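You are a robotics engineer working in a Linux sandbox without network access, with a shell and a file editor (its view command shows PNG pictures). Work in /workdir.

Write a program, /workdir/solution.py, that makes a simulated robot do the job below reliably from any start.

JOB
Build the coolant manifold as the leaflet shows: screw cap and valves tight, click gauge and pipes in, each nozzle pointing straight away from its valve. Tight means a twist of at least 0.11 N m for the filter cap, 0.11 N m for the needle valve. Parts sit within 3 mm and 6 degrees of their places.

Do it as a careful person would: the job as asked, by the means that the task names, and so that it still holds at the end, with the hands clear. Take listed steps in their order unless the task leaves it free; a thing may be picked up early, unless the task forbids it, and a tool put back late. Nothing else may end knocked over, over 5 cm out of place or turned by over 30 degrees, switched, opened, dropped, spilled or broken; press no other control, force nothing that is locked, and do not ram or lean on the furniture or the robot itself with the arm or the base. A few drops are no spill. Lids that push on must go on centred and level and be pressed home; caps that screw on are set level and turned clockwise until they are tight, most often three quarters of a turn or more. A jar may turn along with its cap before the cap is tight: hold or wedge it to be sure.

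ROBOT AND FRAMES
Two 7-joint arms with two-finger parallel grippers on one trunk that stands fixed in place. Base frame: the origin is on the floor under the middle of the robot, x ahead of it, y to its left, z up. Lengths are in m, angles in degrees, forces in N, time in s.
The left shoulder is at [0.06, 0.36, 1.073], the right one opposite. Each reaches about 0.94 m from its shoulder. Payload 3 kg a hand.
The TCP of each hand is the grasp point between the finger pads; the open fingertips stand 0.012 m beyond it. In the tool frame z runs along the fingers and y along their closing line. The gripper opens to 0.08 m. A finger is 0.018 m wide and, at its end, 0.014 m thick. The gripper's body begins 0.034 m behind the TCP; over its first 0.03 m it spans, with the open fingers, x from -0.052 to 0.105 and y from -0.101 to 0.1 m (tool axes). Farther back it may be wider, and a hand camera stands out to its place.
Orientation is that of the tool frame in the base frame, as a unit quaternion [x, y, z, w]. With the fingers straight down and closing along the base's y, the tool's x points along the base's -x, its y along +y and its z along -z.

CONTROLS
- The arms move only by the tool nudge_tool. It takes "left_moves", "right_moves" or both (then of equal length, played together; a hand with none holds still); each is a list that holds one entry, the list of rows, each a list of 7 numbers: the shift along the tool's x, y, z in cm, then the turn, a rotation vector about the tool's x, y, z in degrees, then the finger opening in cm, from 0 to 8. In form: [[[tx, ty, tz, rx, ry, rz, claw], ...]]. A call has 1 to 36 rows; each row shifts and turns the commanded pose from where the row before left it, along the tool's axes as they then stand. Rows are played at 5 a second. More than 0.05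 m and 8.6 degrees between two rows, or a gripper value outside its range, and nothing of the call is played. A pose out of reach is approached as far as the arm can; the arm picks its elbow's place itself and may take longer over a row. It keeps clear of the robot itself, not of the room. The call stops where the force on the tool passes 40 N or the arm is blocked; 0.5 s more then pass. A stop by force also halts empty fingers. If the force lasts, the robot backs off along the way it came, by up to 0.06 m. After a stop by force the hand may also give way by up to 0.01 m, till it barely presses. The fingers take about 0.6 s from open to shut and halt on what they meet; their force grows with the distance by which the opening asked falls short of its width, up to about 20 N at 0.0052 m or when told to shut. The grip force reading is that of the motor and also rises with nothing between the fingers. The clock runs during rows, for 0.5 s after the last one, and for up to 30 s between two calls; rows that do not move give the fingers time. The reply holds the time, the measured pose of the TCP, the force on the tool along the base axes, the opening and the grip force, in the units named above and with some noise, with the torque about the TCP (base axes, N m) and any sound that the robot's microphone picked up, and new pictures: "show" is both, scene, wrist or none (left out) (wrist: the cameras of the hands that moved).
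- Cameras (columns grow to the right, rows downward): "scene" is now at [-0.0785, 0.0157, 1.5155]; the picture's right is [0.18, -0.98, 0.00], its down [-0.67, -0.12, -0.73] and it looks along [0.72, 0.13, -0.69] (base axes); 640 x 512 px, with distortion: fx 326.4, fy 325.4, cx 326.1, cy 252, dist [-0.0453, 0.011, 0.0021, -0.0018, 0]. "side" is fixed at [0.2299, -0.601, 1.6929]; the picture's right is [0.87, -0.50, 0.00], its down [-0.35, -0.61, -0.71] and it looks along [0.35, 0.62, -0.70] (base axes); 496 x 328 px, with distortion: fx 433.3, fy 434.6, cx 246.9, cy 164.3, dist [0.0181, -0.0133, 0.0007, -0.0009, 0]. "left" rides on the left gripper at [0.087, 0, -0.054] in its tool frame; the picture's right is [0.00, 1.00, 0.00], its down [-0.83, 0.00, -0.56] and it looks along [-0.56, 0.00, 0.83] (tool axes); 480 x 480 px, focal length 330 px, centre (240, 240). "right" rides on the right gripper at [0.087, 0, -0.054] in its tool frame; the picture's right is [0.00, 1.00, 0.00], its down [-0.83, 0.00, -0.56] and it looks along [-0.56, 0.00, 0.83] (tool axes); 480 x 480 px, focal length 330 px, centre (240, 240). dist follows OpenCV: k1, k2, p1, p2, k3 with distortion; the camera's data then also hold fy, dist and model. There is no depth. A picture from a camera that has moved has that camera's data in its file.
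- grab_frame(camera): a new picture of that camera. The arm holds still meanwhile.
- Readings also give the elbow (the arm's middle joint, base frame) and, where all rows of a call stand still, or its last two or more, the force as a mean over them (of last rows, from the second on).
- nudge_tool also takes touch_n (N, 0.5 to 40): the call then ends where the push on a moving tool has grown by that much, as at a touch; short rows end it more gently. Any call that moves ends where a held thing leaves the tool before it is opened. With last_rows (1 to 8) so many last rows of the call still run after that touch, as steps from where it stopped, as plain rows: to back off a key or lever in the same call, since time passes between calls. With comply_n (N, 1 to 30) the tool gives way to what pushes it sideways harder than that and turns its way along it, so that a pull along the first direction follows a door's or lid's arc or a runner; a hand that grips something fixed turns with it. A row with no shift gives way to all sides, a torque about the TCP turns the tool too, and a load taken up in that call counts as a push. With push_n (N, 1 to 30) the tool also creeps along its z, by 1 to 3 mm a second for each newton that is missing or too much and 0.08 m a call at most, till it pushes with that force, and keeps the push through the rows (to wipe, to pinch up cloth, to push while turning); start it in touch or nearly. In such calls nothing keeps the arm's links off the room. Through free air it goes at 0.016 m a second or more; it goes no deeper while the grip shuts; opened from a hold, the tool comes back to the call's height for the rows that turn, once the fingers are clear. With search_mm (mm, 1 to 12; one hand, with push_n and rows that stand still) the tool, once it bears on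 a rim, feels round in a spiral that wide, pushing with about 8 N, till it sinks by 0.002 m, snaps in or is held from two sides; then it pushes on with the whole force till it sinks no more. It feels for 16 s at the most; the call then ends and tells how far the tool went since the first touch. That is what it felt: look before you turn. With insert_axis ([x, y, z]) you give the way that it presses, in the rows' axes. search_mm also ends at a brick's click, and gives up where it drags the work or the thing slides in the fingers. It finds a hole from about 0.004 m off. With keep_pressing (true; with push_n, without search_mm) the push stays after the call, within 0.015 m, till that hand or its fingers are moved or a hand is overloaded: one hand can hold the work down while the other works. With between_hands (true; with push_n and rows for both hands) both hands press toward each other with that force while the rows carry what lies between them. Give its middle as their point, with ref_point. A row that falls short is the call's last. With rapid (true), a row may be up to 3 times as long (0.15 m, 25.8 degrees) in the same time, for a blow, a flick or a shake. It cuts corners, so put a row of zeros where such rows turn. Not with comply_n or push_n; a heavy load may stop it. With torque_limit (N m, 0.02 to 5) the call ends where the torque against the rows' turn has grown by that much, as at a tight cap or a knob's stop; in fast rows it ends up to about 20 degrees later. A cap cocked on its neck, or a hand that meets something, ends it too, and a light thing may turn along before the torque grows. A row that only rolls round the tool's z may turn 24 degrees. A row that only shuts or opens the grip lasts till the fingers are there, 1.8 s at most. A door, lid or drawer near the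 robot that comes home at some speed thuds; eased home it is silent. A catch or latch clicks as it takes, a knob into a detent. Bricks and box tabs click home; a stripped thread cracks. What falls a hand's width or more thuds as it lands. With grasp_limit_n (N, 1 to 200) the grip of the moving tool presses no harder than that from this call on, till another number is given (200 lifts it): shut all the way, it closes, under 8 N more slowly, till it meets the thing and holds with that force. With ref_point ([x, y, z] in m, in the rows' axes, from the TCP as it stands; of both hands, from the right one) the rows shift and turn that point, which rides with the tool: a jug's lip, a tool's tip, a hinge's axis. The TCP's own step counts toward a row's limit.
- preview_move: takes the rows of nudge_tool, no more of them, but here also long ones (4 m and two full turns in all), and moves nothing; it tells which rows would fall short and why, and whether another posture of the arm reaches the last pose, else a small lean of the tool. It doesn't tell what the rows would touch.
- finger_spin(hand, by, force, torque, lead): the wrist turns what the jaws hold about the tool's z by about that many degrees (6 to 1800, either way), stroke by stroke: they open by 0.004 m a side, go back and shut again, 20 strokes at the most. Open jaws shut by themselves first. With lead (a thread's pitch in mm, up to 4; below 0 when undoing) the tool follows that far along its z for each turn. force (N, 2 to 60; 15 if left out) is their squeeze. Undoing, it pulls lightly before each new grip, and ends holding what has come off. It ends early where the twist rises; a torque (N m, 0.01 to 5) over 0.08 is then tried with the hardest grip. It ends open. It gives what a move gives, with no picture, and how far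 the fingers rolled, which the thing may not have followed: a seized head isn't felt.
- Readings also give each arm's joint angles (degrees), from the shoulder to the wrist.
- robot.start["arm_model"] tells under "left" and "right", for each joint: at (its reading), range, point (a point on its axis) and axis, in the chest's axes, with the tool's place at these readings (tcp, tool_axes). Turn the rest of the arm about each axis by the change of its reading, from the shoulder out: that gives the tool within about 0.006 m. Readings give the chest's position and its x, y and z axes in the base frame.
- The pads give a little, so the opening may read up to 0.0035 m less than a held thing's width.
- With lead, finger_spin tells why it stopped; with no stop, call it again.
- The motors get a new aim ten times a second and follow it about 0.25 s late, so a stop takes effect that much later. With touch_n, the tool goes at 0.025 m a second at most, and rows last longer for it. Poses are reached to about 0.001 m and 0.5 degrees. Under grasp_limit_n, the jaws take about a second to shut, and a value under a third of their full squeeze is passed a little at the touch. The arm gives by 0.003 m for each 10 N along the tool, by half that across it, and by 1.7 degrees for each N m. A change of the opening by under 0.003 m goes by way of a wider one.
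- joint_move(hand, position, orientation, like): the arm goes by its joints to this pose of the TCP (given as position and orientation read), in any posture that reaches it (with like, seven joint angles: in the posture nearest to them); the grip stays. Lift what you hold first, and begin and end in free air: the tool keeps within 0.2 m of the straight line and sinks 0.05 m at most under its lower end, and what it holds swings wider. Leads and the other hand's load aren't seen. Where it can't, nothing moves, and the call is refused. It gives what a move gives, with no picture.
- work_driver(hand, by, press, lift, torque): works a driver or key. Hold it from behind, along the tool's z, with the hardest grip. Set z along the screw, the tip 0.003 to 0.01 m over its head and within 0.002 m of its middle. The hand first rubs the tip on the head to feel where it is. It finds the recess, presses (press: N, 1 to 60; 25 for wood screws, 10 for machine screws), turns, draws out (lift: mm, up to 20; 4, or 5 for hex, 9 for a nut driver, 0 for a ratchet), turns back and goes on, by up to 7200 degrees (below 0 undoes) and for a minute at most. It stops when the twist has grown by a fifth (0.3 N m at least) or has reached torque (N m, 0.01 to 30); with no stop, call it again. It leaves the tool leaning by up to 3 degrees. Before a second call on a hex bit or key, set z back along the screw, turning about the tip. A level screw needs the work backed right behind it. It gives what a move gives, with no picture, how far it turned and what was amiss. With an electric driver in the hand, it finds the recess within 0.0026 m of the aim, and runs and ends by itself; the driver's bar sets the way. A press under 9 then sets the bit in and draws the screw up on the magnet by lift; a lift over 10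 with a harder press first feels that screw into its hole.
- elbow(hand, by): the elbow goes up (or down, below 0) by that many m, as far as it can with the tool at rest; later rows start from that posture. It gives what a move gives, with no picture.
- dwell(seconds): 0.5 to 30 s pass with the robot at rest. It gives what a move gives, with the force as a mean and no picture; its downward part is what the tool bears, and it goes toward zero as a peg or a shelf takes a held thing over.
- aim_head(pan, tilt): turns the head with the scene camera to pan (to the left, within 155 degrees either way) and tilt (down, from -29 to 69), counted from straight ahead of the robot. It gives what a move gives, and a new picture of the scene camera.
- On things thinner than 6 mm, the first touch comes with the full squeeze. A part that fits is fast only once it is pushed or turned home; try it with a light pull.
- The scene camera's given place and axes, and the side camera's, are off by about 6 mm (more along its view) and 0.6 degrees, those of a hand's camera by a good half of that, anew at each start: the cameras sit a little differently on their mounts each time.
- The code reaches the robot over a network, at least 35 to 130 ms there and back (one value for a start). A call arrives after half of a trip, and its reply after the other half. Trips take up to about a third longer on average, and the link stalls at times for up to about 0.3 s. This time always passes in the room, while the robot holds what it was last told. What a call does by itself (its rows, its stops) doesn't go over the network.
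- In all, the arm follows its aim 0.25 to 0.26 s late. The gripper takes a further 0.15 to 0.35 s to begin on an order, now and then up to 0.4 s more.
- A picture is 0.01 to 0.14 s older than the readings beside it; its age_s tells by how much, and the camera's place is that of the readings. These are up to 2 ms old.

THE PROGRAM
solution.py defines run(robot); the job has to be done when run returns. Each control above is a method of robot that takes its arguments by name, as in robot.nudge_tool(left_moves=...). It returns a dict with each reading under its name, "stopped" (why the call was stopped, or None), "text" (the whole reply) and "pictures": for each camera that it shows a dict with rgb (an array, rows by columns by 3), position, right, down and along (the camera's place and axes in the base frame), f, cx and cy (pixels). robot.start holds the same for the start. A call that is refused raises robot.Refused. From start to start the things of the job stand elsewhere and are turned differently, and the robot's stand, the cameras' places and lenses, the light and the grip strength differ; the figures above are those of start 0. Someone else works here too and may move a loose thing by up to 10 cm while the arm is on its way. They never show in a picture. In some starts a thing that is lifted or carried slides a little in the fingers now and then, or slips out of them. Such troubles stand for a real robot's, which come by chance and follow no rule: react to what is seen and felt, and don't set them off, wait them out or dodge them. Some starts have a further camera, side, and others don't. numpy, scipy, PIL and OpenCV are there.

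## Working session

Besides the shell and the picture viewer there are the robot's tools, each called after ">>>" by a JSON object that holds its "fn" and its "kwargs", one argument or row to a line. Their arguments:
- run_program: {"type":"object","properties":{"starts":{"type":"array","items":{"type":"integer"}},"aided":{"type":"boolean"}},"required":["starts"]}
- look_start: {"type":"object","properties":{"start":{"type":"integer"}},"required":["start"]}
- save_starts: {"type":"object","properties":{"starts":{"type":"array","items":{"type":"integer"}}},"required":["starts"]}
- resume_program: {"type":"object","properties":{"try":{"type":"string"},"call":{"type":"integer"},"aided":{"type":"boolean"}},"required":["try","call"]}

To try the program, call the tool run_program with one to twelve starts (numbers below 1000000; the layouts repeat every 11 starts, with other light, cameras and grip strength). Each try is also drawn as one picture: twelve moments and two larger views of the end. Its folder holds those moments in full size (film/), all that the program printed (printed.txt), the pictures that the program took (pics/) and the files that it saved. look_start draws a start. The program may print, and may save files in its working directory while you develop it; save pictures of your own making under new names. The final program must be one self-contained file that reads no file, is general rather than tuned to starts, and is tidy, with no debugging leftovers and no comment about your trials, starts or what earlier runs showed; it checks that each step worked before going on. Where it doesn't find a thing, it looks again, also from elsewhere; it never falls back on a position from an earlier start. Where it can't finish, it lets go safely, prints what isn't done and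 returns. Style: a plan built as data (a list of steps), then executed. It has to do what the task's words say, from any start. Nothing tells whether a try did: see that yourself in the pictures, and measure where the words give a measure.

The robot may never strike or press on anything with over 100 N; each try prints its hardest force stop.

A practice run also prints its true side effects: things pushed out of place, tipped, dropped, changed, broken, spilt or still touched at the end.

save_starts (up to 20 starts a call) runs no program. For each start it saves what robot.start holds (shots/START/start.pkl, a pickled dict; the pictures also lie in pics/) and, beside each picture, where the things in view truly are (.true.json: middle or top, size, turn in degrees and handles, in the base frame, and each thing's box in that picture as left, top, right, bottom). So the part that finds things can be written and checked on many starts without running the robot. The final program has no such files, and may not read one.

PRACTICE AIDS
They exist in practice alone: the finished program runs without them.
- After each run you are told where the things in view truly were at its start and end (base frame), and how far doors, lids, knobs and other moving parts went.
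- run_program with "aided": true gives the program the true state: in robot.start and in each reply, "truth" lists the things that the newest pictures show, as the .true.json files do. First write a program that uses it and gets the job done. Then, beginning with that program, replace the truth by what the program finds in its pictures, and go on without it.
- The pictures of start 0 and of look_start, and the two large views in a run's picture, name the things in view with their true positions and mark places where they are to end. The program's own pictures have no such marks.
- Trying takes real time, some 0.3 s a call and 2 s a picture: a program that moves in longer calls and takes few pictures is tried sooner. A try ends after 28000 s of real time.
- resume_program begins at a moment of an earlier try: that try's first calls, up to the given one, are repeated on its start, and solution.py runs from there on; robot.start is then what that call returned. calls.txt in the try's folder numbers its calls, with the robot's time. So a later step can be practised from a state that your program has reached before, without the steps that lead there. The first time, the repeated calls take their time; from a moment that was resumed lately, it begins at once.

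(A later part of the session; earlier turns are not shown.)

View /tmp/m0.png

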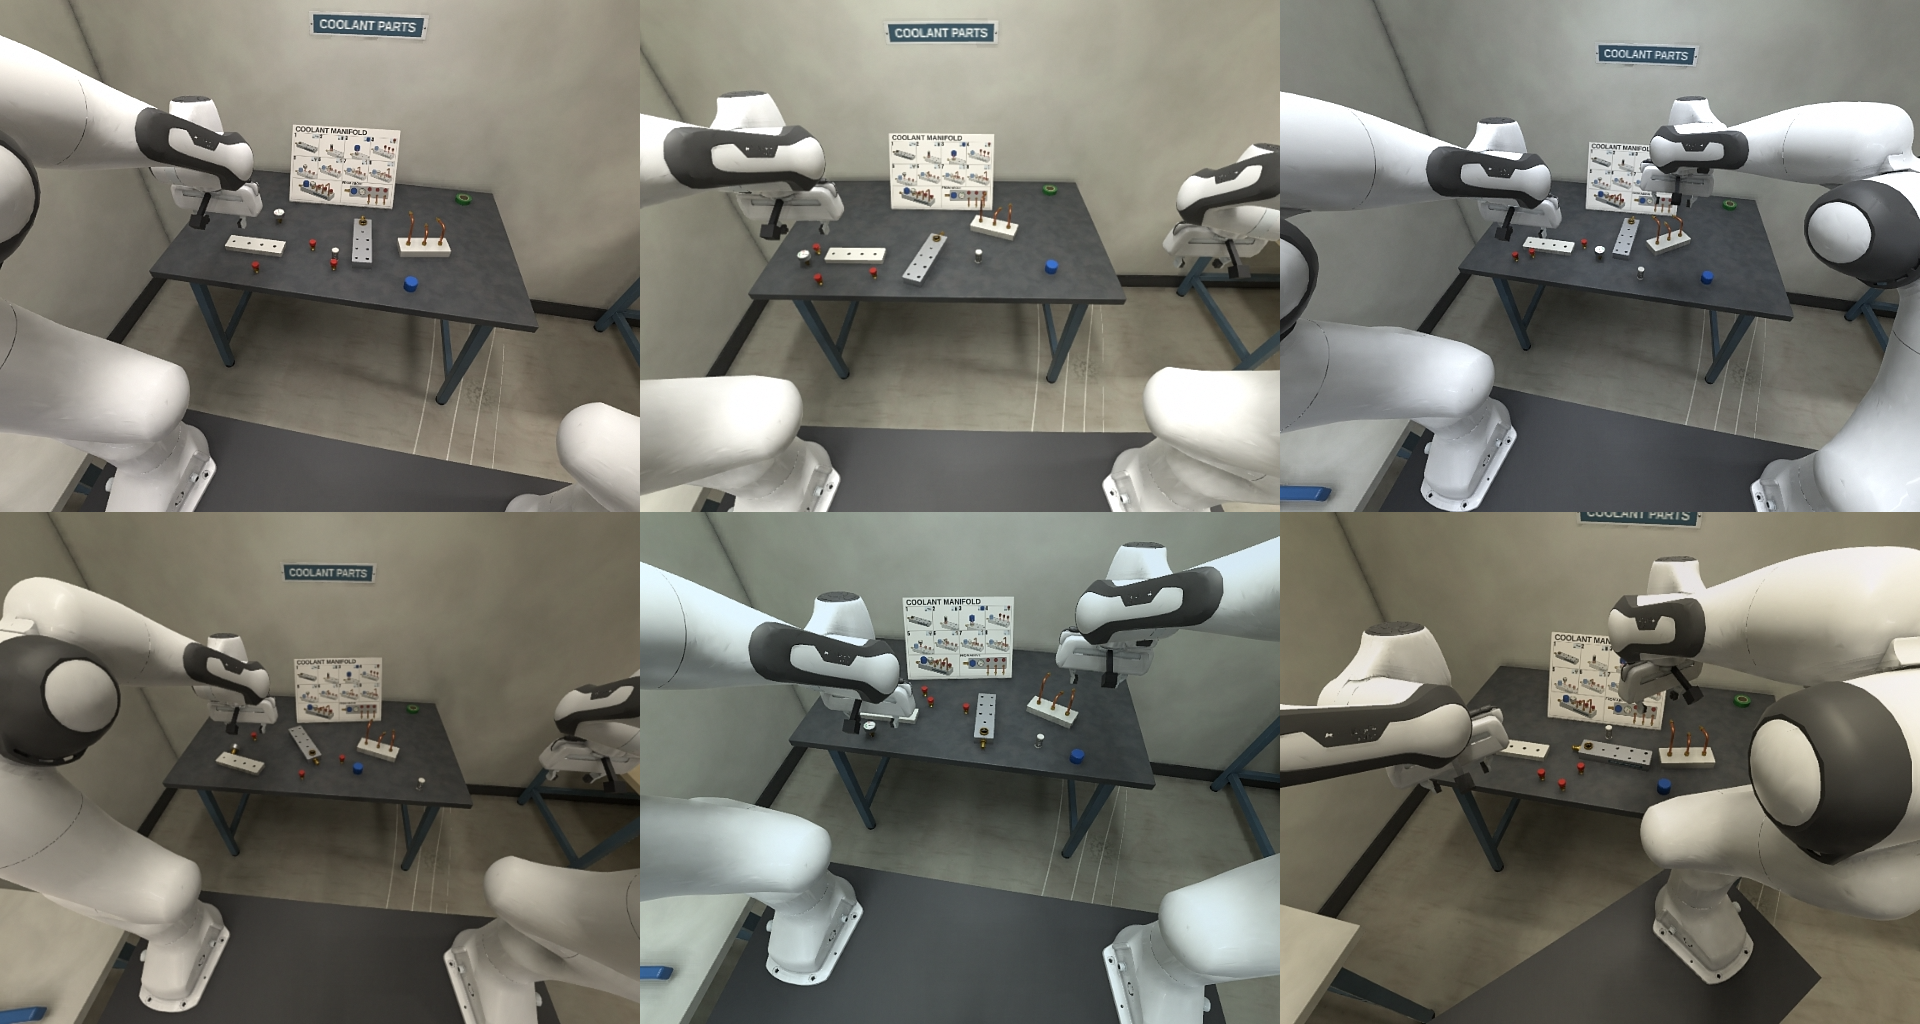

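View /tmp/m1.png

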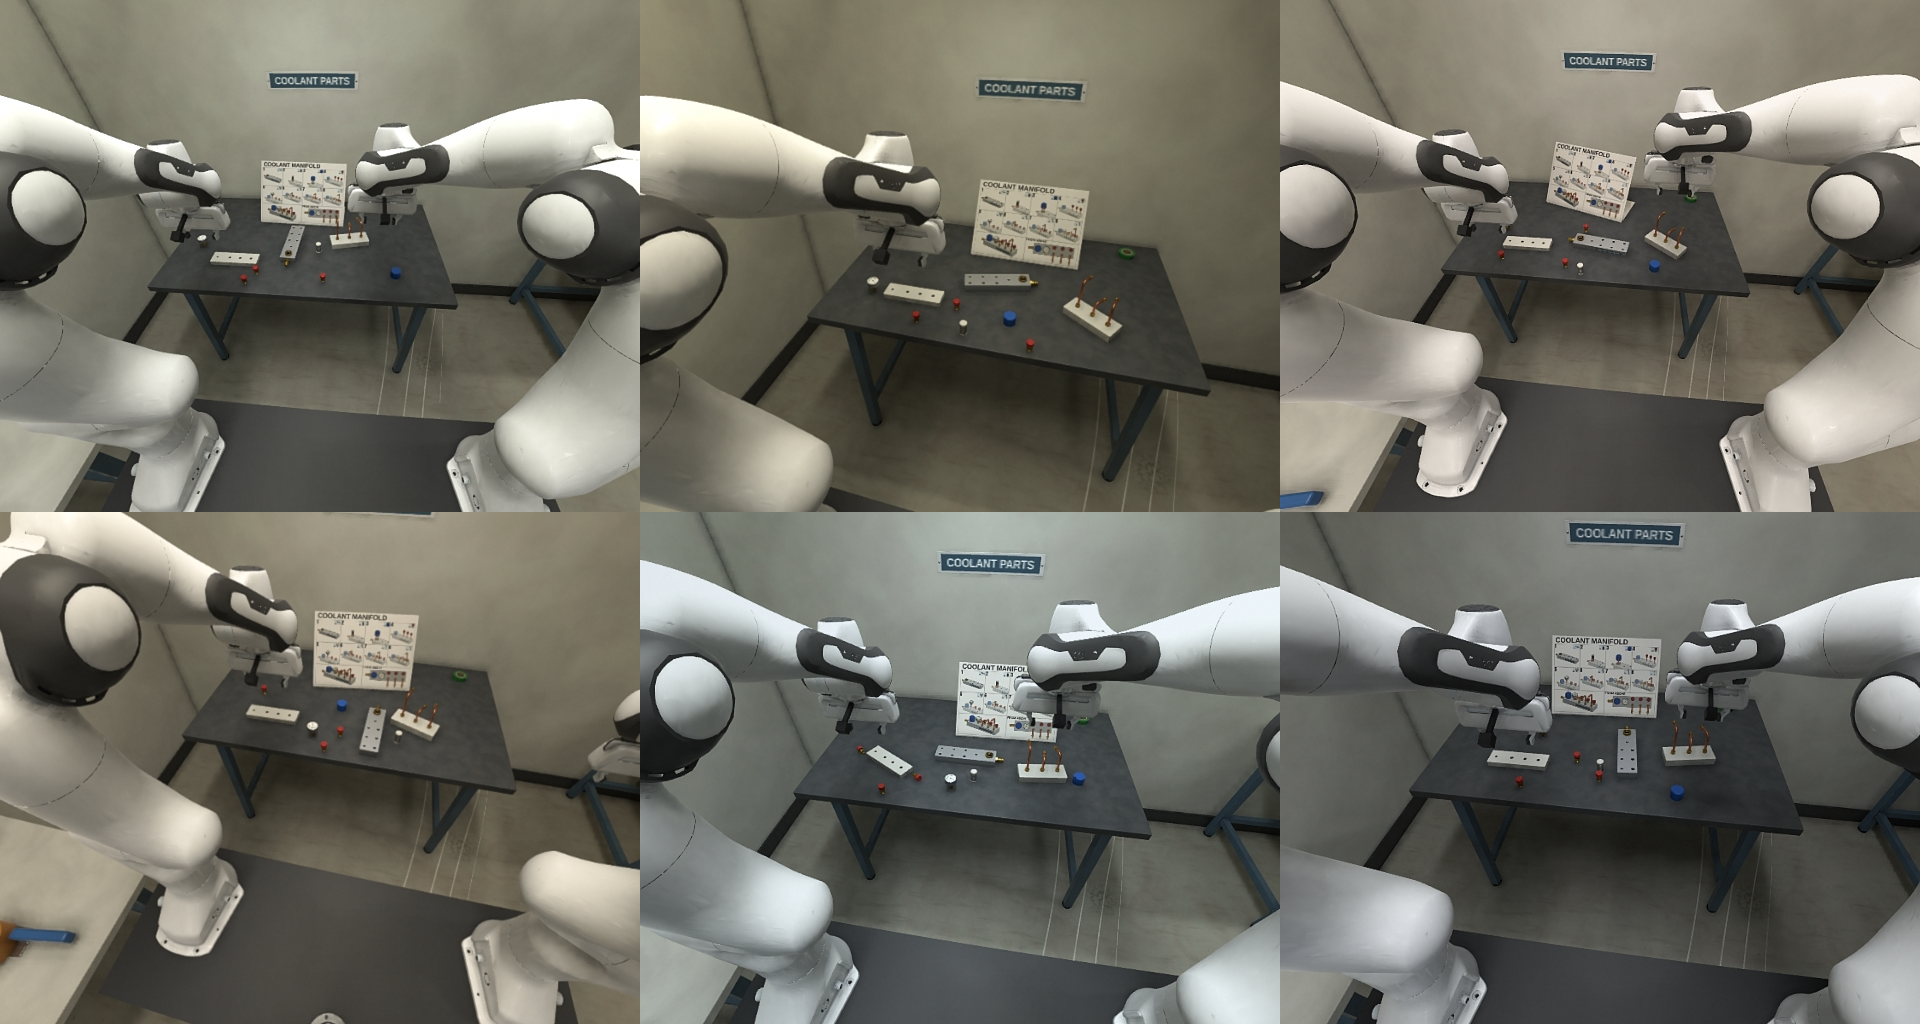

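```bash
cd /workdir; cat > /tmp/t.py <<'E'
import pickle,numpy as np,cv2
s=pickle.load(open('shots/0/start.pkl','rb'))
def ray(p,u,v):
    K=np.array([[p['f'],0,p['cx']],[0,p.get('fy',p['f']),p['cy']],[0,0,1]])
    x,y=cv2.undistortPoints(np.array([[[u,v]]],float),K,np.array(p.get('dist',[0]*5),float))[0,0]
    return p['position'],x*p['right']+y*p['down']+p['along']
def onz(p,u,v,z):
    o,d=ray(p,u,v); return o+d*(z-o[2])/d[2]
def tri(rs):
    A=0;b=0
    for o,d in rs:
        d=d/np.linalg.norm(d);M=np.eye(3)-np.outer(d,d);A=A+M;b=b+M@o
    return np.linalg.solve(A,b)
P=s['pictures']
print(onz(P['scene'],290,200,.74),onz(P['scene'],393,208,.74))
print(tri([ray(P['scene'],292,125),ray(P['side'],347,30)]),tri([ray(P['scene'],401,130),ray(P['side'],453,66)]))
print('table',onz(P['scene'],150,271,.74),onz(P['scene'],538,326,.74),onz(P['scene'],493,192,.74))
E
python3 /tmp/t.py
```

```text
[1.01930318 0.37016103 0.74      ] [ 1.03988006 -0.05666352  0.74      ]
[1.17553561 0.38481289 0.99925283] [ 1.1592748  -0.03385583  1.05443013]
table [0.53884657 0.71877848 0.74      ] [ 0.53957185 -0.484645    0.74      ] [ 1.24681629 -0.48959938  0.74      ]
```

```bash
cd /workdir; cat > lib.py <<'E'
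import numpy as np, math
from scipy.spatial.transform import Rotation as Rot
CAM=np.array([0.087,0,-0.054])
def down(yaw=0,tilt=0):
    """tool pointing down, leaning `tilt` toward heading `yaw`"""
    return Rot.from_euler('z',yaw,degrees=True).as_matrix()@Rot.from_euler('y',-tilt,degrees=True).as_matrix()@np.diag([-1.,1,-1])
class Bot:
    def __init__(s,robot):
        s.r=robot; s.last=robot.start; s.open={h:robot.start[h+'_width']*100 for h in('left','right')}
        for h in s.open: s.open[h]=min(8,s.open[h])
    def pose(s,h):
        return np.array(s.last[h+'_position']),Rot.from_quat(s.last[h+'_orientation']).as_matrix()
    def rows(s,h,way,claw=None,step=0.03,turn=7):
        p,R=s.pose(h); out=[]
        if claw is not None: s.open[h]=claw
        for q,Q in way:
            q=np.array(q,float); Q=R if Q is None else Q
            rv=Rot.from_matrix(R.T@Q).as_rotvec()
            n=max(1,math.ceil(np.linalg.norm(q-p)/step),math.ceil(np.degrees(np.linalg.norm(rv))/turn))
            dR=Rot.from_rotvec(rv/n).as_matrix()
            for i in range(n):
                out.append([*(R.T@(q-p)/n*100),*np.degrees(rv/n),s.open[h]]); R=R@dR
            p=q
        return [[float(x) for x in r] for r in out]
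    def go(s,h,p,R=None,claw=None,step=0.03,turn=7,**kw):
        rows=s.rows(h,[(p,R)],claw,step,turn)
        while rows:
            s.last=s.r.nudge_tool(**{h+'_moves':[rows[:36]]},**kw); rows=rows[36:]
            if s.last['stopped']: print('STOPPED',s.last['stopped']); break
        q,Q=s.pose(h)
        print(h,'to',np.round(p,4),'err',np.round(q-p,4),'F',s.last[h+'_force'],'w',s.last[h+'_width'],'t',s.last['t'])
        return s.last
    def cam(s,h,c,R,**kw):
        s.go(h,np.array(c)-R@CAM,R,**kw)
        return s.r.grab_frame(camera=h)
E
cat > solution.py <<'E'
import sys,os
print(os.getcwd(),os.listdir('.'),__file__ if '__file__' in globals() else None)
sys.path.insert(0,'/workdir')
from lib import *
def run(robot):
    b=Bot(robot)
    r=b.cam('left',[0.75,0.17,1.05],down(-10,30))
    print(r['text'], list(r.keys()))
    for y,z in [(0.28,1.02),(0.17,1.02),(0.06,1.02),(0.06,0.95),(0.17,0.95),(0.28,0.95)]:
        b.cam('left',[0.82,y,z],down(0,30))
    print(b.last['text'])
E
```

```text
(no output)
```

>>> {"fn": "run_program", "kwargs": {
  "starts": [0]
}}

```text
start 0: the program ran to its end; ended at 12 s after 14 calls; force stops 0; side effects: none; picture: runs/002_start0/film.png
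truly, at the start (base frame, m): manifold block middle [0.812, 0.05, 0.759], turned -175.0 degrees; gauze strainer middle [0.706, 0.13, 0.764], turned -93.0 degrees; filter cap middle [0.628, -0.117, 0.756], turned -142.0 degrees; pressure gauge middle [0.867, 0.367, 0.766], turned 159.0 degrees; needle valve middle [0.606, 0.369, 0.758], turned -80.0 degrees; short nozzle pipe middle [0.834, -0.161, 0.784], turned 90.0 degrees; needle valve middle [0.745, 0.214, 0.758], turned -138.0 degrees; middle nozzle pipe middle [0.842, -0.205, 0.797], turned 116.0 degrees; needle valve middle [0.664, 0.127, 0.758], turned -8.0 degrees; tall nozzle pipe middle [0.824, -0.103, 0.809], turned 101.0 degrees; valve holder middle [0.715, 0.41, 0.75], turned -90.0 degrees
truly, at the end (base frame, m): manifold block middle [0.812, 0.05, 0.759], turned -175.0 degrees; gauze strainer middle [0.706, 0.13, 0.764], turned -93.0 degrees; filter cap middle [0.628, -0.117, 0.756], turned -142.0 degrees; pressure gauge middle [0.867, 0.367, 0.766], turned 159.0 degrees; needle valve middle [0.606, 0.369, 0.758], turned -80.0 degrees; short nozzle pipe middle [0.834, -0.161, 0.784], turned 90.0 degrees; needle valve middle [0.745, 0.214, 0.758], turned -138.0 degrees; middle nozzle pipe middle [0.842, -0.205, 0.797], turned 116.0 degrees; needle valve middle [0.664, 0.127, 0.758], turned -8.0 degrees; tall nozzle pipe middle [0.824, -0.103, 0.809], turned 101.0 degrees; leaflet middle [1.12, 0.166, 0.873], turned -87.0 degrees; valve holder middle [0.715, 0.41, 0.75], turned -90.0 degrees; pipe holder middle [0.81, -0.161, 0.753], turned -79.0 degrees
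/workdir/runs/002_start0 ['.link', 'solution.py', 'printed.txt', 'pics'] solution.py
left to [0.8508 0.1522 1.0467] err [-0.001   0.0018  0.0012] F [-1.2, 0.1, -0.1] w 0.0801 t 4.2
taken ['stopped', 'text', 'taken', 'pictures']
left to [0.9223 0.28   1.0167] err [0.002  0.0001 0.0016] F [-0.4, -0.8, 0.2] w 0.0801 t 6.5
left to [0.9223 0.17   1.0167] err [ 0.0018  0.0013 -0.0049] F [0.6, 0.2, 0.8] w 0.0801 t 8.0
left to [0.9223 0.06   1.0167] err [-0.0008  0.0687 -0.0004] F [0.1, -0.5, -0.2] w 0.0801 t 9.0
left to [0.9223 0.06   0.9467] err [-0.0036  0.0613  0.0598] F [-1.1, -0.7, 0.7] w 0.0801 t 10.1
left to [0.9223 0.17   0.9467] err [ 0.0017 -0.0017  0.0015] F [0.1, -0.6, 0.7] w 0.0801 t 11.4
left to [0.9223 0.28   0.9467] err [ 0.0013 -0.1122  0.0002] F [-0.6, -0.2, -0.3] w 0.0801 t 12.2
t: 12.2
left_position: [0.9236, 0.1678, 0.9469]
left_orientation: [0.0, 0.967, 0.002, 0.256]
left_force: [-0.6, -0.2, -0.3]
left_ft_torque: [-0.01, 0.04, 0.0]
left_width: 0.0801
left_grip_force: 0.1
left_joint angles: [14.0, 85.6, -3.4, 6.3, -4.6, 59.4, 16.0]
left_elbow: [0.3713, 0.2857, 1.0145]
left hand out of reach, approached as far as the arm can: row 1 (row 1: joint 4 at its end (1 is at the shoulder); short by 0.03 m and 0.0 degrees)
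right_position: [0.4093, -0.5925, 1.0358]
right_orientation: [0.0, 1.0, 0.0, 0.0]
right_force: [0.3, -0.1, 0.3]
right_ft_torque: [0.0, -0.01, 0.02]
right_width: 0.0801
right_grip_force: 0.0
right_joint angles: [-34.1, -19.7, 0.4, 145.1, 0.2, 54.6, -33.8]
right_elbow: [0.0352, -0.3446, 1.3954]
left joints allow a turn about the tool's z of: [220.0, -100.0]
chest position: [-0.0001, -0.0, 1.0731]
chest axes: [[1.0, 0.0, 0.0], [0.0, 1.0, 0.0], [0.0, 0.0, 1.0]]
head pan, tilt: [10.4, 43.2]
```

```bash
cd /workdir/runs/002_start0; ls -R . | head -60; cat calls.txt; python3 -c "
import cv2,numpy as np,glob
fs=sorted(glob.glob('pics/*left.png'));print(fs)
ims=[cv2.resize(cv2.imread(f)[::-1,::-1],None,fx=1.5,fy=1.5,interpolation=cv2.INTER_CUBIC) for f in fs[-7:]]
cv2.imwrite('/tmp/m0.png',np.vstack([np.hstack(ims[0:2]),np.hstack([ims[2],ims[5]])]))
"
```

```text
.:
calls.txt
film
film.png
pics
printed.txt
solution.py

./film:
00_0s.png
01_0s.png
02_7s.png
03_7s.png
04_7s.png
05_7s.png
06_12s.png
07_12s.png
08_12s.png
09_12s.png
10_12s.png
11_12s.png

./pics:
000_left.json
000_left.png
000_right.json
000_right.png
000_scene.json
000_scene.png
000_side.json
000_side.png
002_left.json
002_left.png
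005_left.json
005_left.png
007_left.json
007_left.png
009_left.json
009_left.png
011_left.json
011_left.png
013_left.json
013_left.png
016_left.json
016_left.png
1 4.2 s nudge_tool
2 4.2 s grab_frame
3 6.5 s nudge_tool
4 6.6 s grab_frame
5 8.0 s nudge_tool
6 8.0 s grab_frame
7 9.0 s nudge_tool
8 9.1 s grab_frame
9 10.1 s nudge_tool
10 10.2 s grab_frame
11 11.4 s nudge_tool
12 11.4 s grab_frame
13 12.2 s nudge_tool
14 12.3 s grab_frame
['pics/000_left.png', 'pics/002_left.png', 'pics/005_left.png', 'pics/007_left.png', 'pics/009_left.png', 'pics/011_left.png', 'pics/013_left.png', 'pics/016_left.png']
```

View /tmp/m0.png

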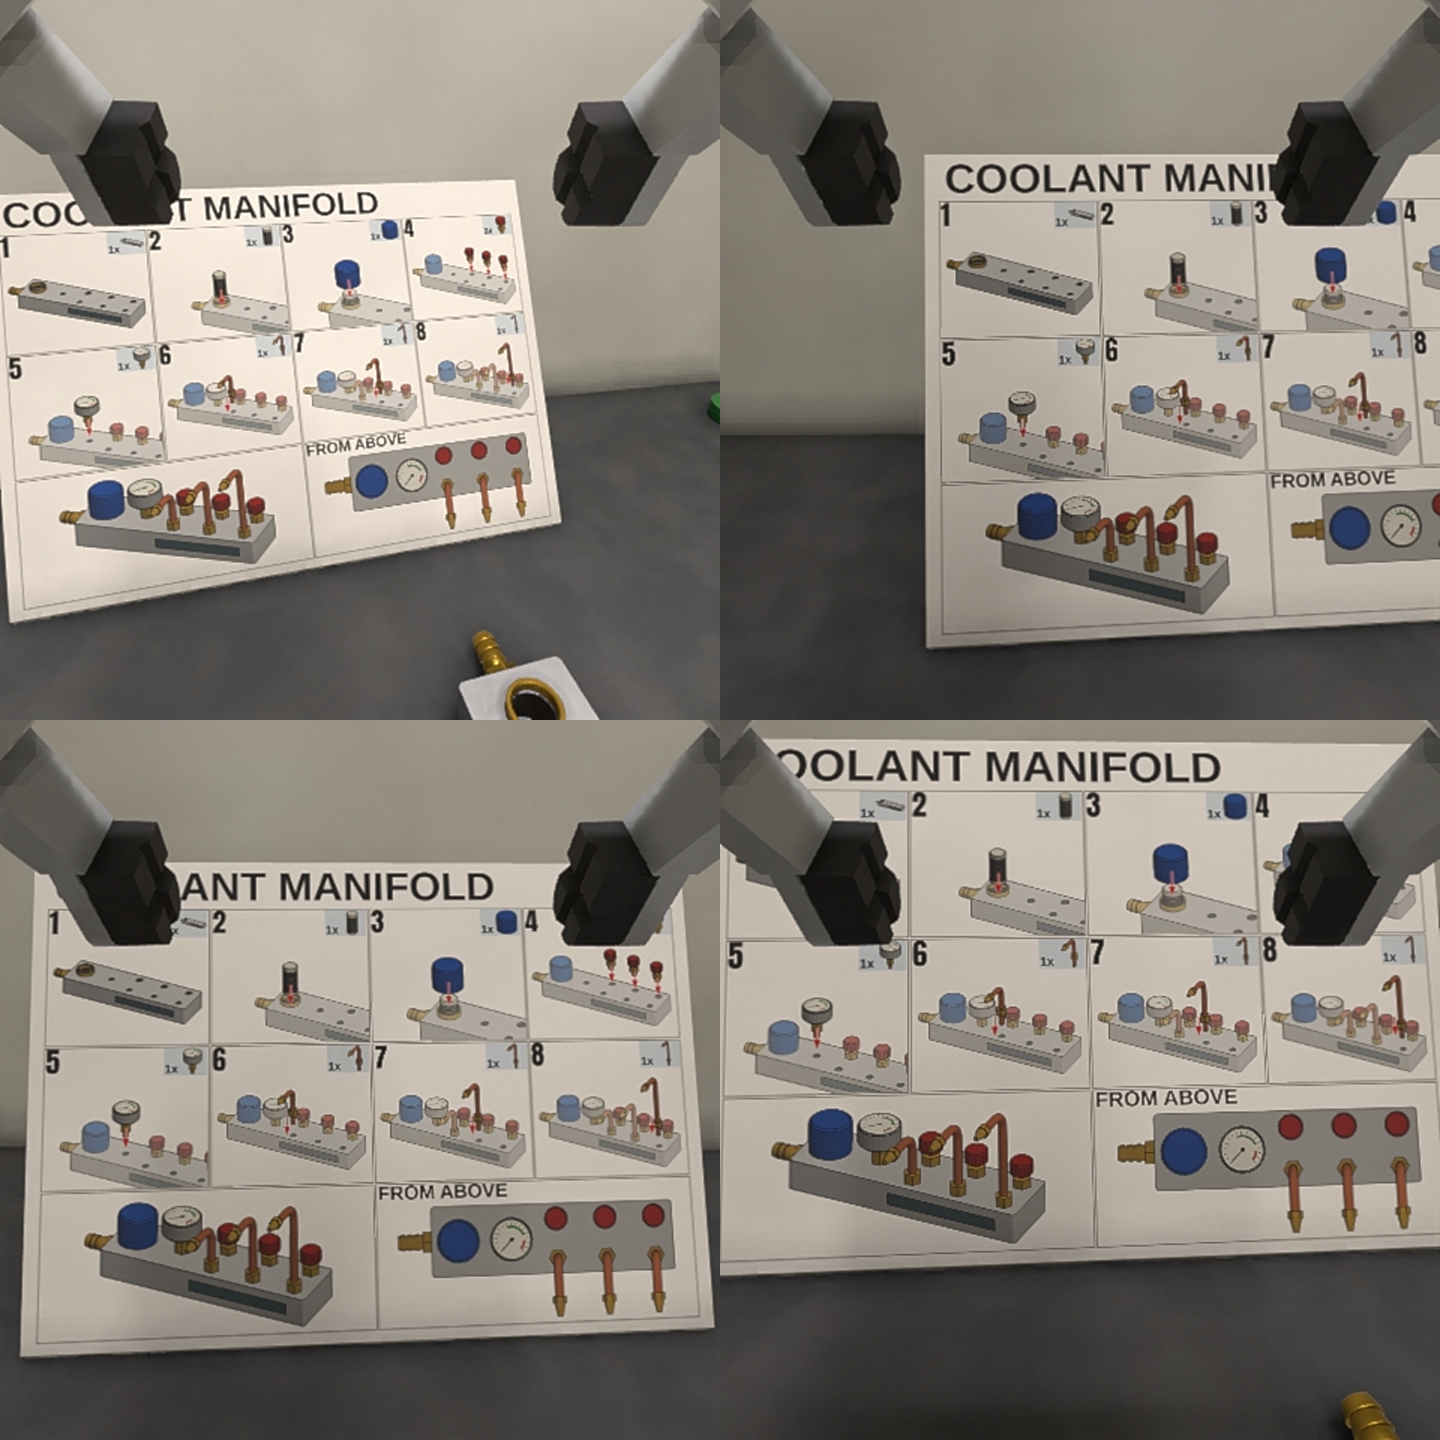

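View /workdir/runs/002_start0/film.png

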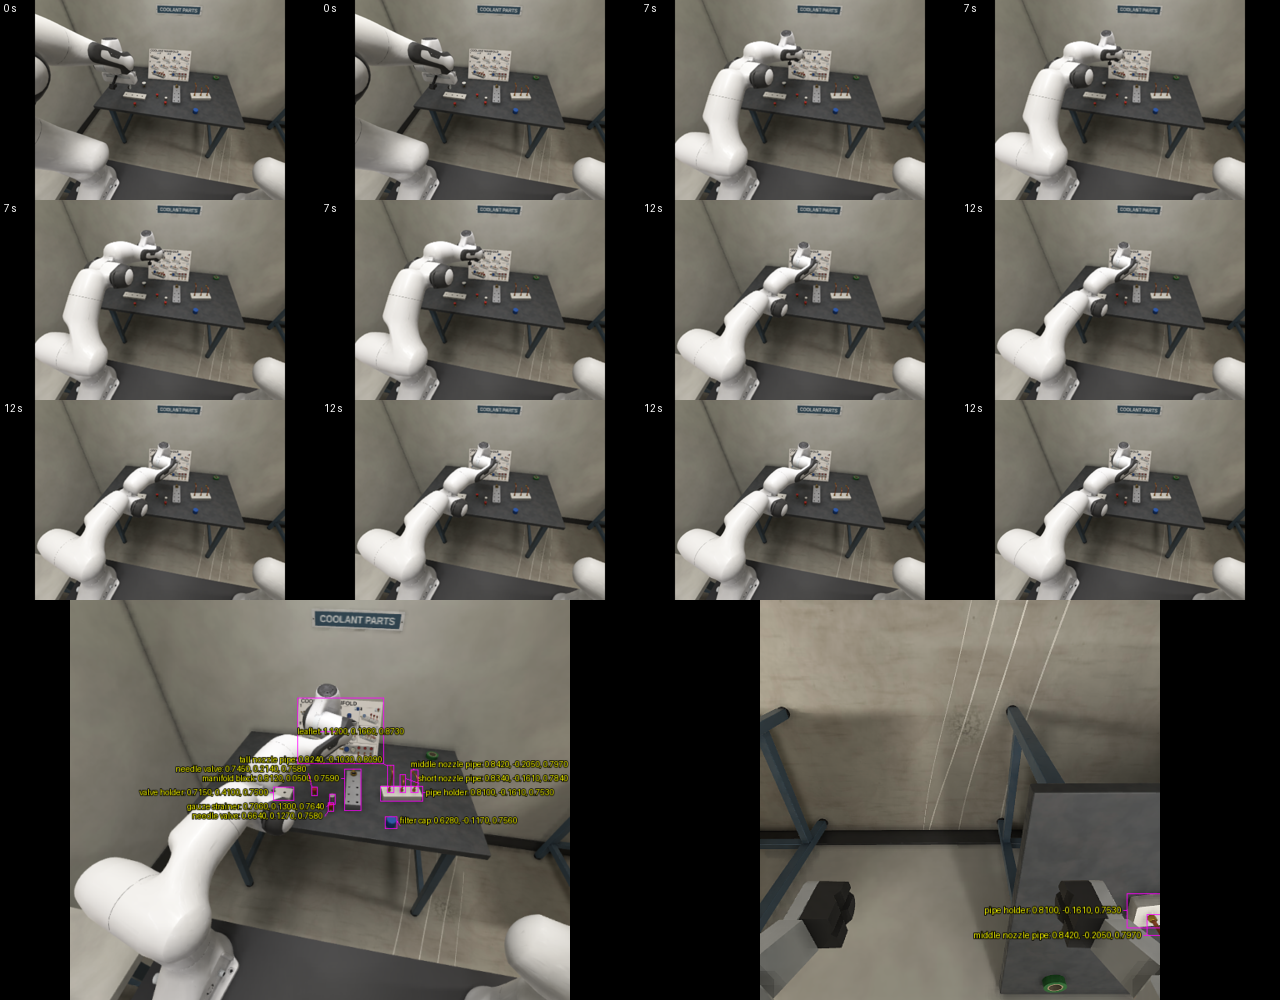

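```bash
cd /workdir; python3 -c "
import cv2
i=cv2.imread('runs/002_start0/pics/013_left.png')[::-1,::-1]
cv2.imwrite('/tmp/m1.png',cv2.resize(i[140:380,0:480],None,fx=3.5,fy=3.5,interpolation=cv2.INTER_CUBIC))
"
cat >> lib.py <<'E'
def aim(target,dist,yaw,tilt,roll=0):
    """camera place and tool attitude with the target in the upper middle of the picture"""
    R=down(yaw,tilt)@Rot.from_euler('z',roll,degrees=True).as_matrix()
    d=R@np.array([-0.5633,0,0.8262])
    return np.array(target)-d*dist,R
E
cat > solution.py <<'E'
import sys,os,json
sys.path.insert(0,'/workdir')
from lib import *
def run(robot):
    b=Bot(robot)
    def look(h,t,dist,yaw,tilt,roll=0):
        c,R=aim(t,dist,yaw,tilt,roll)
        r=b.cam(h,c,R); print('PIC',t, r.get('truth') is not None)
    # block from above
    look('left',[0.74,0.155,0.77],0.30,0,-25)
    look('left',[0.714,0.155,0.77],0.2,-18,-30)
    look('left',[0.66,0.17,0.77],0.16,-18,-20)
    look('left',[0.78,0.13,0.77],0.16,-18,-10)
    look('left',[0.714,0.155,0.77],0.2,-80,10)
    look('left',[0.78,0.13,0.77],0.15,-80,20)
    look('left',[0.622,0.323,0.76],0.25,0,0)
    look('left',[0.622,0.323,0.76],0.135,0,25)
    look('left',[0.622,0.323,0.76],0.14,0,-20)
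    look('left',[0.677,0.57,0.77],0.2,0,0)
    look('left',[0.677,0.57,0.77],0.16,0,-30)
    look('left',[0.677,0.57,0.77],0.17,0,28)
    b.go('left',[0.5,0.5,1.0],down())
    look('right',[0.666,-0.261,0.76],0.2,0,0)
    look('right',[0.666,-0.261,0.76],0.15,0,25)
    look('right',[0.703,-0.018,0.77],0.2,20,0)
    look('right',[0.703,-0.018,0.77],0.14,20,28)
    look('right',[0.703,-0.018,0.77],0.16,20,-28)
    look('right',[0.89,-0.09,0.82],0.25,20,20)
    look('right',[0.89,-0.09,0.81],0.19,10,35)
    look('right',[0.89,-0.09,0.81],0.22,60,30)
    print(b.last['text'])
E
```

```text
(no output)
```

View /tmp/m1.png

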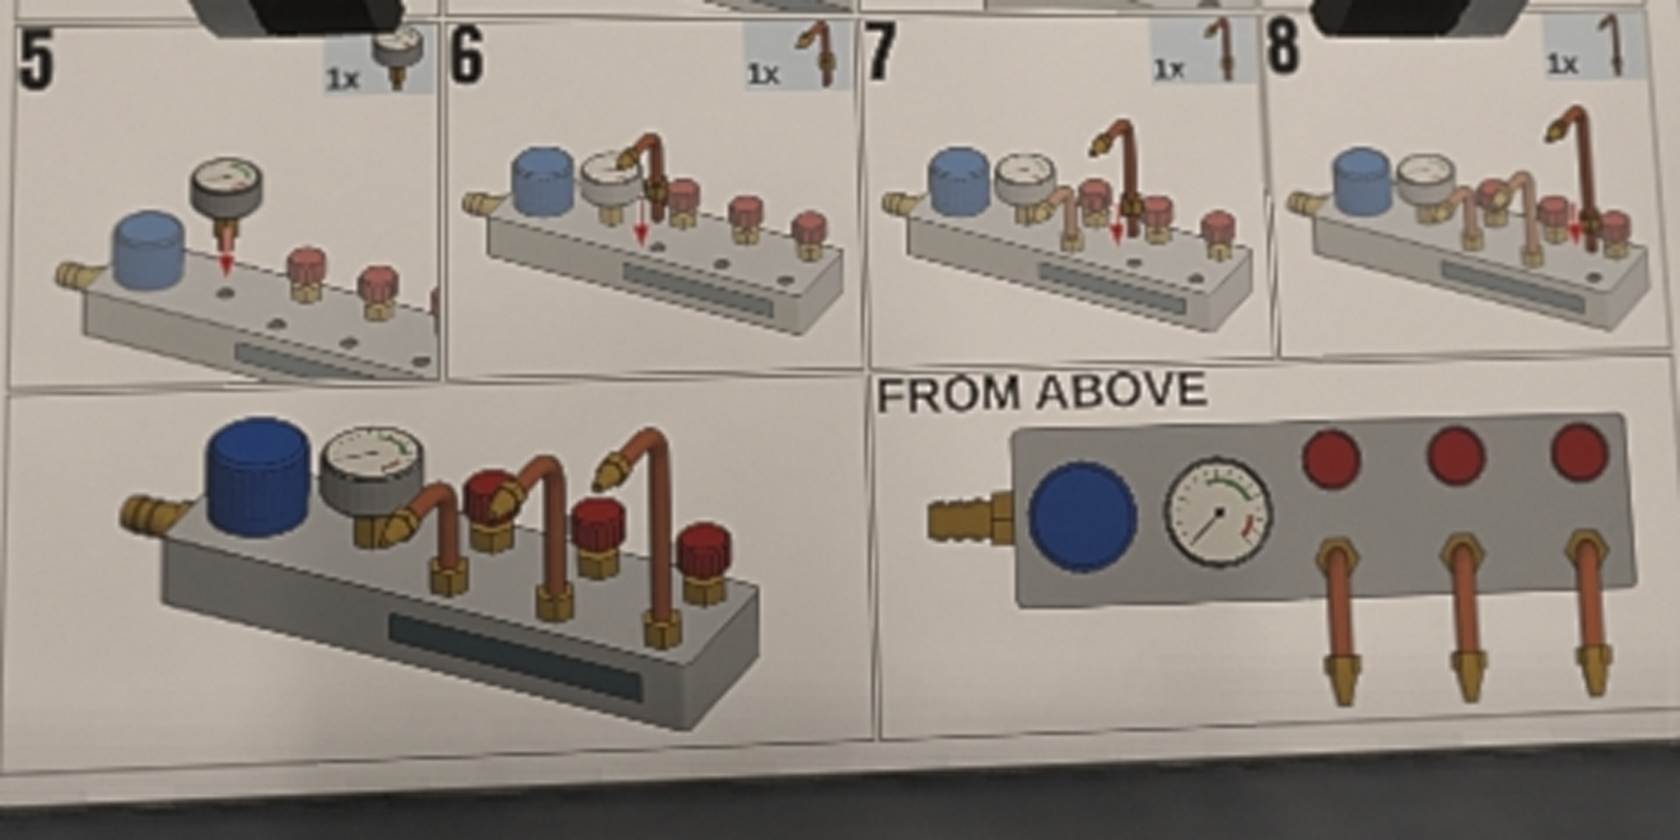

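>>> {"fn": "run_program", "kwargs": {
  "starts": [1],
  "aided": true
}}

```text
start 1: the program ran to its end; ended at 45 s after 41 calls; force stops 0; side effects: none; picture: runs/003_start1/film.png
truly, at the start (base frame, m): manifold block middle [0.714, 0.155, 0.759], turned 162.0 degrees; gauze strainer middle [0.703, -0.018, 0.764], turned 169.0 degrees; filter cap middle [0.666, -0.261, 0.756], turned 76.0 degrees; pressure gauge middle [0.677, 0.57, 0.766], turned 41.0 degrees; needle valve middle [0.592, 0.494, 0.758], turned -171.0 degrees; short nozzle pipe middle [0.895, -0.091, 0.784], turned 60.0 degrees; needle valve middle [0.622, 0.323, 0.758], turned -34.0 degrees; middle nozzle pipe middle [0.88, -0.133, 0.797], turned 85.0 degrees; needle valve middle [0.737, 0.554, 0.758], turned -68.0 degrees; tall nozzle pipe middle [0.917, -0.036, 0.809], turned 70.0 degrees; valve holder middle [0.715, 0.41, 0.75], turned -90.0 degrees
truly, at the end (base frame, m): manifold block middle [0.714, 0.155, 0.759], turned 162.0 degrees; gauze strainer middle [0.703, -0.018, 0.764], turned 169.0 degrees; filter cap middle [0.666, -0.261, 0.756], turned 76.0 degrees; pressure gauge middle [0.677, 0.57, 0.766], turned 41.0 degrees; needle valve middle [0.592, 0.494, 0.758], turned -171.0 degrees; short nozzle pipe middle [0.895, -0.091, 0.784], turned 60.0 degrees; needle valve middle [0.622, 0.323, 0.758], turned -34.0 degrees; middle nozzle pipe middle [0.88, -0.133, 0.797], turned 85.0 degrees; needle valve middle [0.737, 0.554, 0.758], turned -68.0 degrees; tall nozzle pipe middle [0.917, -0.036, 0.809], turned 70.0 degrees; pipe holder middle [0.875, -0.079, 0.753], turned -110.0 degrees; valve holder middle [0.715, 0.41, 0.75], turned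 -90.0 degrees; insulating tape middle [1.155, -0.34, 0.749], turned -96.0 degrees; leaflet middle [1.101, 0.132, 0.873], turned -91.0 degrees
7 t 16.6
PIC [0.622, 0.323, 0.76] True
left to [0.6507 0.323  0.8152] err [ 0.0003 -0.0017 -0.0009] F [0.1, 0.1, -0.1] w 0.0797 t 18.8
PIC [0.622, 0.323, 0.76] True
left to [0.6513 0.57   0.8812] err [-0.0026 -0.0048  0.0011] F [-0.4, -0.6, 0.0] w 0.0797 t 21.3
PIC [0.677, 0.57, 0.77] True
left to [0.7134 0.57   0.8393] err [ 0.0027  0.0038 -0.001 ] F [0.2, -1.6, -1.3] w 0.0797 t 23.0
PIC [0.677, 0.57, 0.77] True
left to [0.6287 0.57   0.8422] err [-0.0006  0.0006  0.0008] F [-0.8, 1.0, -0.2] w 0.0797 t 25.5
PIC [0.677, 0.57, 0.77] True
left to [0.5 0.5 1. ] err [ 0.0014  0.0024 -0.0016] F [-0.2, 0.2, -1.0] w 0.0797 t 27.8
right to [ 0.6403 -0.261   0.8712] err [-0.0006 -0.001   0.0002] F [-0.5, -0.6, 0.3] w 0.0799 t 30.7
PIC [0.666, -0.261, 0.76] True
right to [ 0.6387 -0.261   0.8244] err [-0.0013  0.0005  0.0016] F [-0.5, 0.4, -0.4] w 0.0799 t 32.2
PIC [0.666, -0.261, 0.76] True
right to [ 0.6789 -0.0268  0.8812] err [ 0.0036  0.0002 -0.0003] F [0.3, 0.5, -0.5] w 0.0799 t 34.6
PIC [0.703, -0.018, 0.77] True
right to [ 0.6825 -0.0254  0.8283] err [-0.0008  0.0012 -0.0034] F [0.3, -0.5, 0.7] w 0.0799 t 36.3
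PIC [0.703, -0.018, 0.77] True
right to [ 0.7349 -0.0064  0.8405] err [-0.0127 -0.005  -0.0035] F [0.6, 1.4, -0.1] w 0.0799 t 38.7
PIC [0.703, -0.018, 0.77] True
right to [ 0.7934 -0.1251  0.9449] err [ 0.0005 -0.0009  0.0033] F [-0.5, 0.6, -0.5] w 0.0799 t 40.8
PIC [0.89, -0.09, 0.82] True
right to [ 0.8157 -0.1031  0.8829] err [-0.0002  0.0027 -0.0012] F [0.1, 0.2, 0.3] w 0.0799 t 42.2
PIC [0.89, -0.09, 0.81] True
right to [ 0.8421 -0.173   0.9022] err [-0.0007 -0.0023  0.0012] F [-0.1, 0.2, 0.4] w 0.0799 t 44.5
PIC [0.89, -0.09, 0.81] True
t: 44.5
left_position: [0.5008, 0.5018, 0.9988]
left_orientation: [-0.001, 1.0, -0.004, -0.001]
left_force: [0.0, 0.5, 0.3]
left_ft_torque: [-0.01, -0.04, 0.03]
left_width: 0.0797
left_grip_force: 0.1
left_joint angles: [-42.3, -9.7, 24.1, 140.1, 5.8, 49.1, -22.2]
left_elbow: [0.0996, 0.3513, 1.3961]
right_position: [0.8414, -0.1753, 0.9034]
right_orientation: [-0.485, 0.835, 0.133, 0.224]
right_force: [-0.1, 0.2, 0.4]
right_ft_torque: [-0.02, -0.01, -0.01]
right_width: 0.0799
right_grip_force: 0.1
right_joint angles: [-19.5, 58.5, 42.4, 76.3, -15.4, 37.3, -48.5]
right_elbow: [0.3607, -0.4062, 1.1855]
right joints allow a turn about the tool's z of: [190.0, -180.0]
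chest position: [0.0, -0.0001, 1.073]
chest axes: [[1.0, -0.0001, 0.0001], [0.0001, 1.0, -0.0001], [-0.0001, 0.0001, 1.0]]
head pan, tilt: [1.1, 42.6]
```

```bash
cd /workdir; cat > mont.py <<'E'
import cv2,numpy as np,sys,glob
def mont(fs,out,cols=3,scale=1.0,flip=True,crop=None):
    ims=[]
    for f in fs:
        i=cv2.imread(f) if isinstance(f,str) else f
        if flip and isinstance(f,str) and ('left' in f.split('/')[-1] or 'right' in f.split('/')[-1]): i=i[::-1,::-1]
        if crop: i=i[crop[1]:crop[3],crop[0]:crop[2]]
        i=cv2.resize(np.ascontiguousarray(i),None,fx=scale,fy=scale,interpolation=cv2.INTER_CUBIC if scale>1 else cv2.INTER_AREA)
        if isinstance(f,str): cv2.putText(i,f.split('/')[-1][:-4],(3,14),0,.5,(0,255,255),1)
        ims.append(i)
    H=max(i.shape[0] for i in ims);W=max(i.shape[1] for i in ims)
    ims=[cv2.copyMakeBorder(i,0,H-i.shape[0],0,W-i.shape[1],0) for i in ims]
    while len(ims)%cols: ims.append(np.zeros_like(ims[0]))
    cv2.imwrite(out,np.vstack([np.hstack(ims[k:k+cols]) for k in range(0,len(ims),cols)]))
E
ls runs/003_start1/pics | tr '\n' ' '; head -20 runs/003_start1/printed.txt; python3 -c "
from mont import *
fs=sorted(f for f in glob.glob('runs/003_start1/pics/*.png') if '000_' not in f)
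mont(fs[:6],'/tmp/m0.png',3,1.2)
mont(fs[6:],'/tmp/m1.png',4,2,crop=(130,110,350,330))
"
```

```text
000_left.json 000_left.png 000_right.json 000_right.png 000_scene.json 000_scene.png 000_side.json 000_side.png 002_left.json 002_left.png 004_left.json 004_left.png 007_left.json 007_left.png 009_left.json 009_left.png 011_left.json 011_left.png 014_left.json 014_left.png 016_left.json 016_left.png 018_left.json 018_left.png 021_left.json 021_left.png 023_left.json 023_left.png 025_left.json 025_left.png 028_left.json 028_left.png 032_right.json 032_right.png 034_right.json 034_right.png 036_right.json 036_right.png 039_right.json 039_right.png 041_right.json 041_right.png 043_right.json 043_right.png 046_right.json 046_right.png 048_right.json 048_right.png left to [0.7476 0.155  0.9803] err [-0.0096  0.0082  0.0046] F [0.4, -0.4, 0.0] w 0.0797 t 3.5
PIC [0.74, 0.155, 0.77] True
left to [0.7458 0.1447 0.8792] err [-0.0091  0.0185  0.0964] F [0.0, 0.8, -0.4] w 0.0797 t 4.3
PIC [0.714, 0.155, 0.77] True
left to [0.6826 0.1626 0.8445] err [-0.0028 -0.0049 -0.0012] F [-0.3, -0.6, 0.1] w 0.0797 t 6.2
PIC [0.66, 0.17, 0.77] True
left to [0.79   0.1268 0.8475] err [-0.0006  0.0011 -0.0007] F [0.5, 0.4, -0.4] w 0.0797 t 7.8
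PIC [0.78, 0.13, 0.77] True
left to [0.7063 0.1989 0.8751] err [0.0015 0.0016 0.0003] F [-0.8, 0.3, -0.8] w 0.0797 t 10.5
PIC [0.714, 0.155, 0.77] True
left to [0.7763 0.1512 0.8366] err [-0.0002 -0.0007  0.0011] F [-0.8, 0.0, 0.4] w 0.0797 t 11.9
PIC [0.78, 0.13, 0.77] True
left to [0.5682 0.323  0.9126] err [-0.0017  0.0019  0.001 ] F [0.1, 0.7, -0.1] w 0.0797 t 15.0
PIC [0.622, 0.323, 0.76] True
left to [0.6076 0.323  0.8168] err [ 0.0012 -0.0005 -0.0018] F [0.6, 0.3, 0.7] w 0.0797 t 16.6
PIC [0.622, 0.323, 0.76] True
left to [0.6507 0.323  0.8152] err [ 0.0003 -0.0017 -0.0009] F [0.1, 0.1, -0.1] w 0.0797 t 18.8
PIC [0.622, 0.323, 0.76] True
left to [0.6513 0.57   0.8812] err [-0.0026 -0.0048  0.0011] F [-0.4, -0.6, 0.0] w 0.0797 t 21.3
PIC [0.677, 0.57, 0.77] True
```

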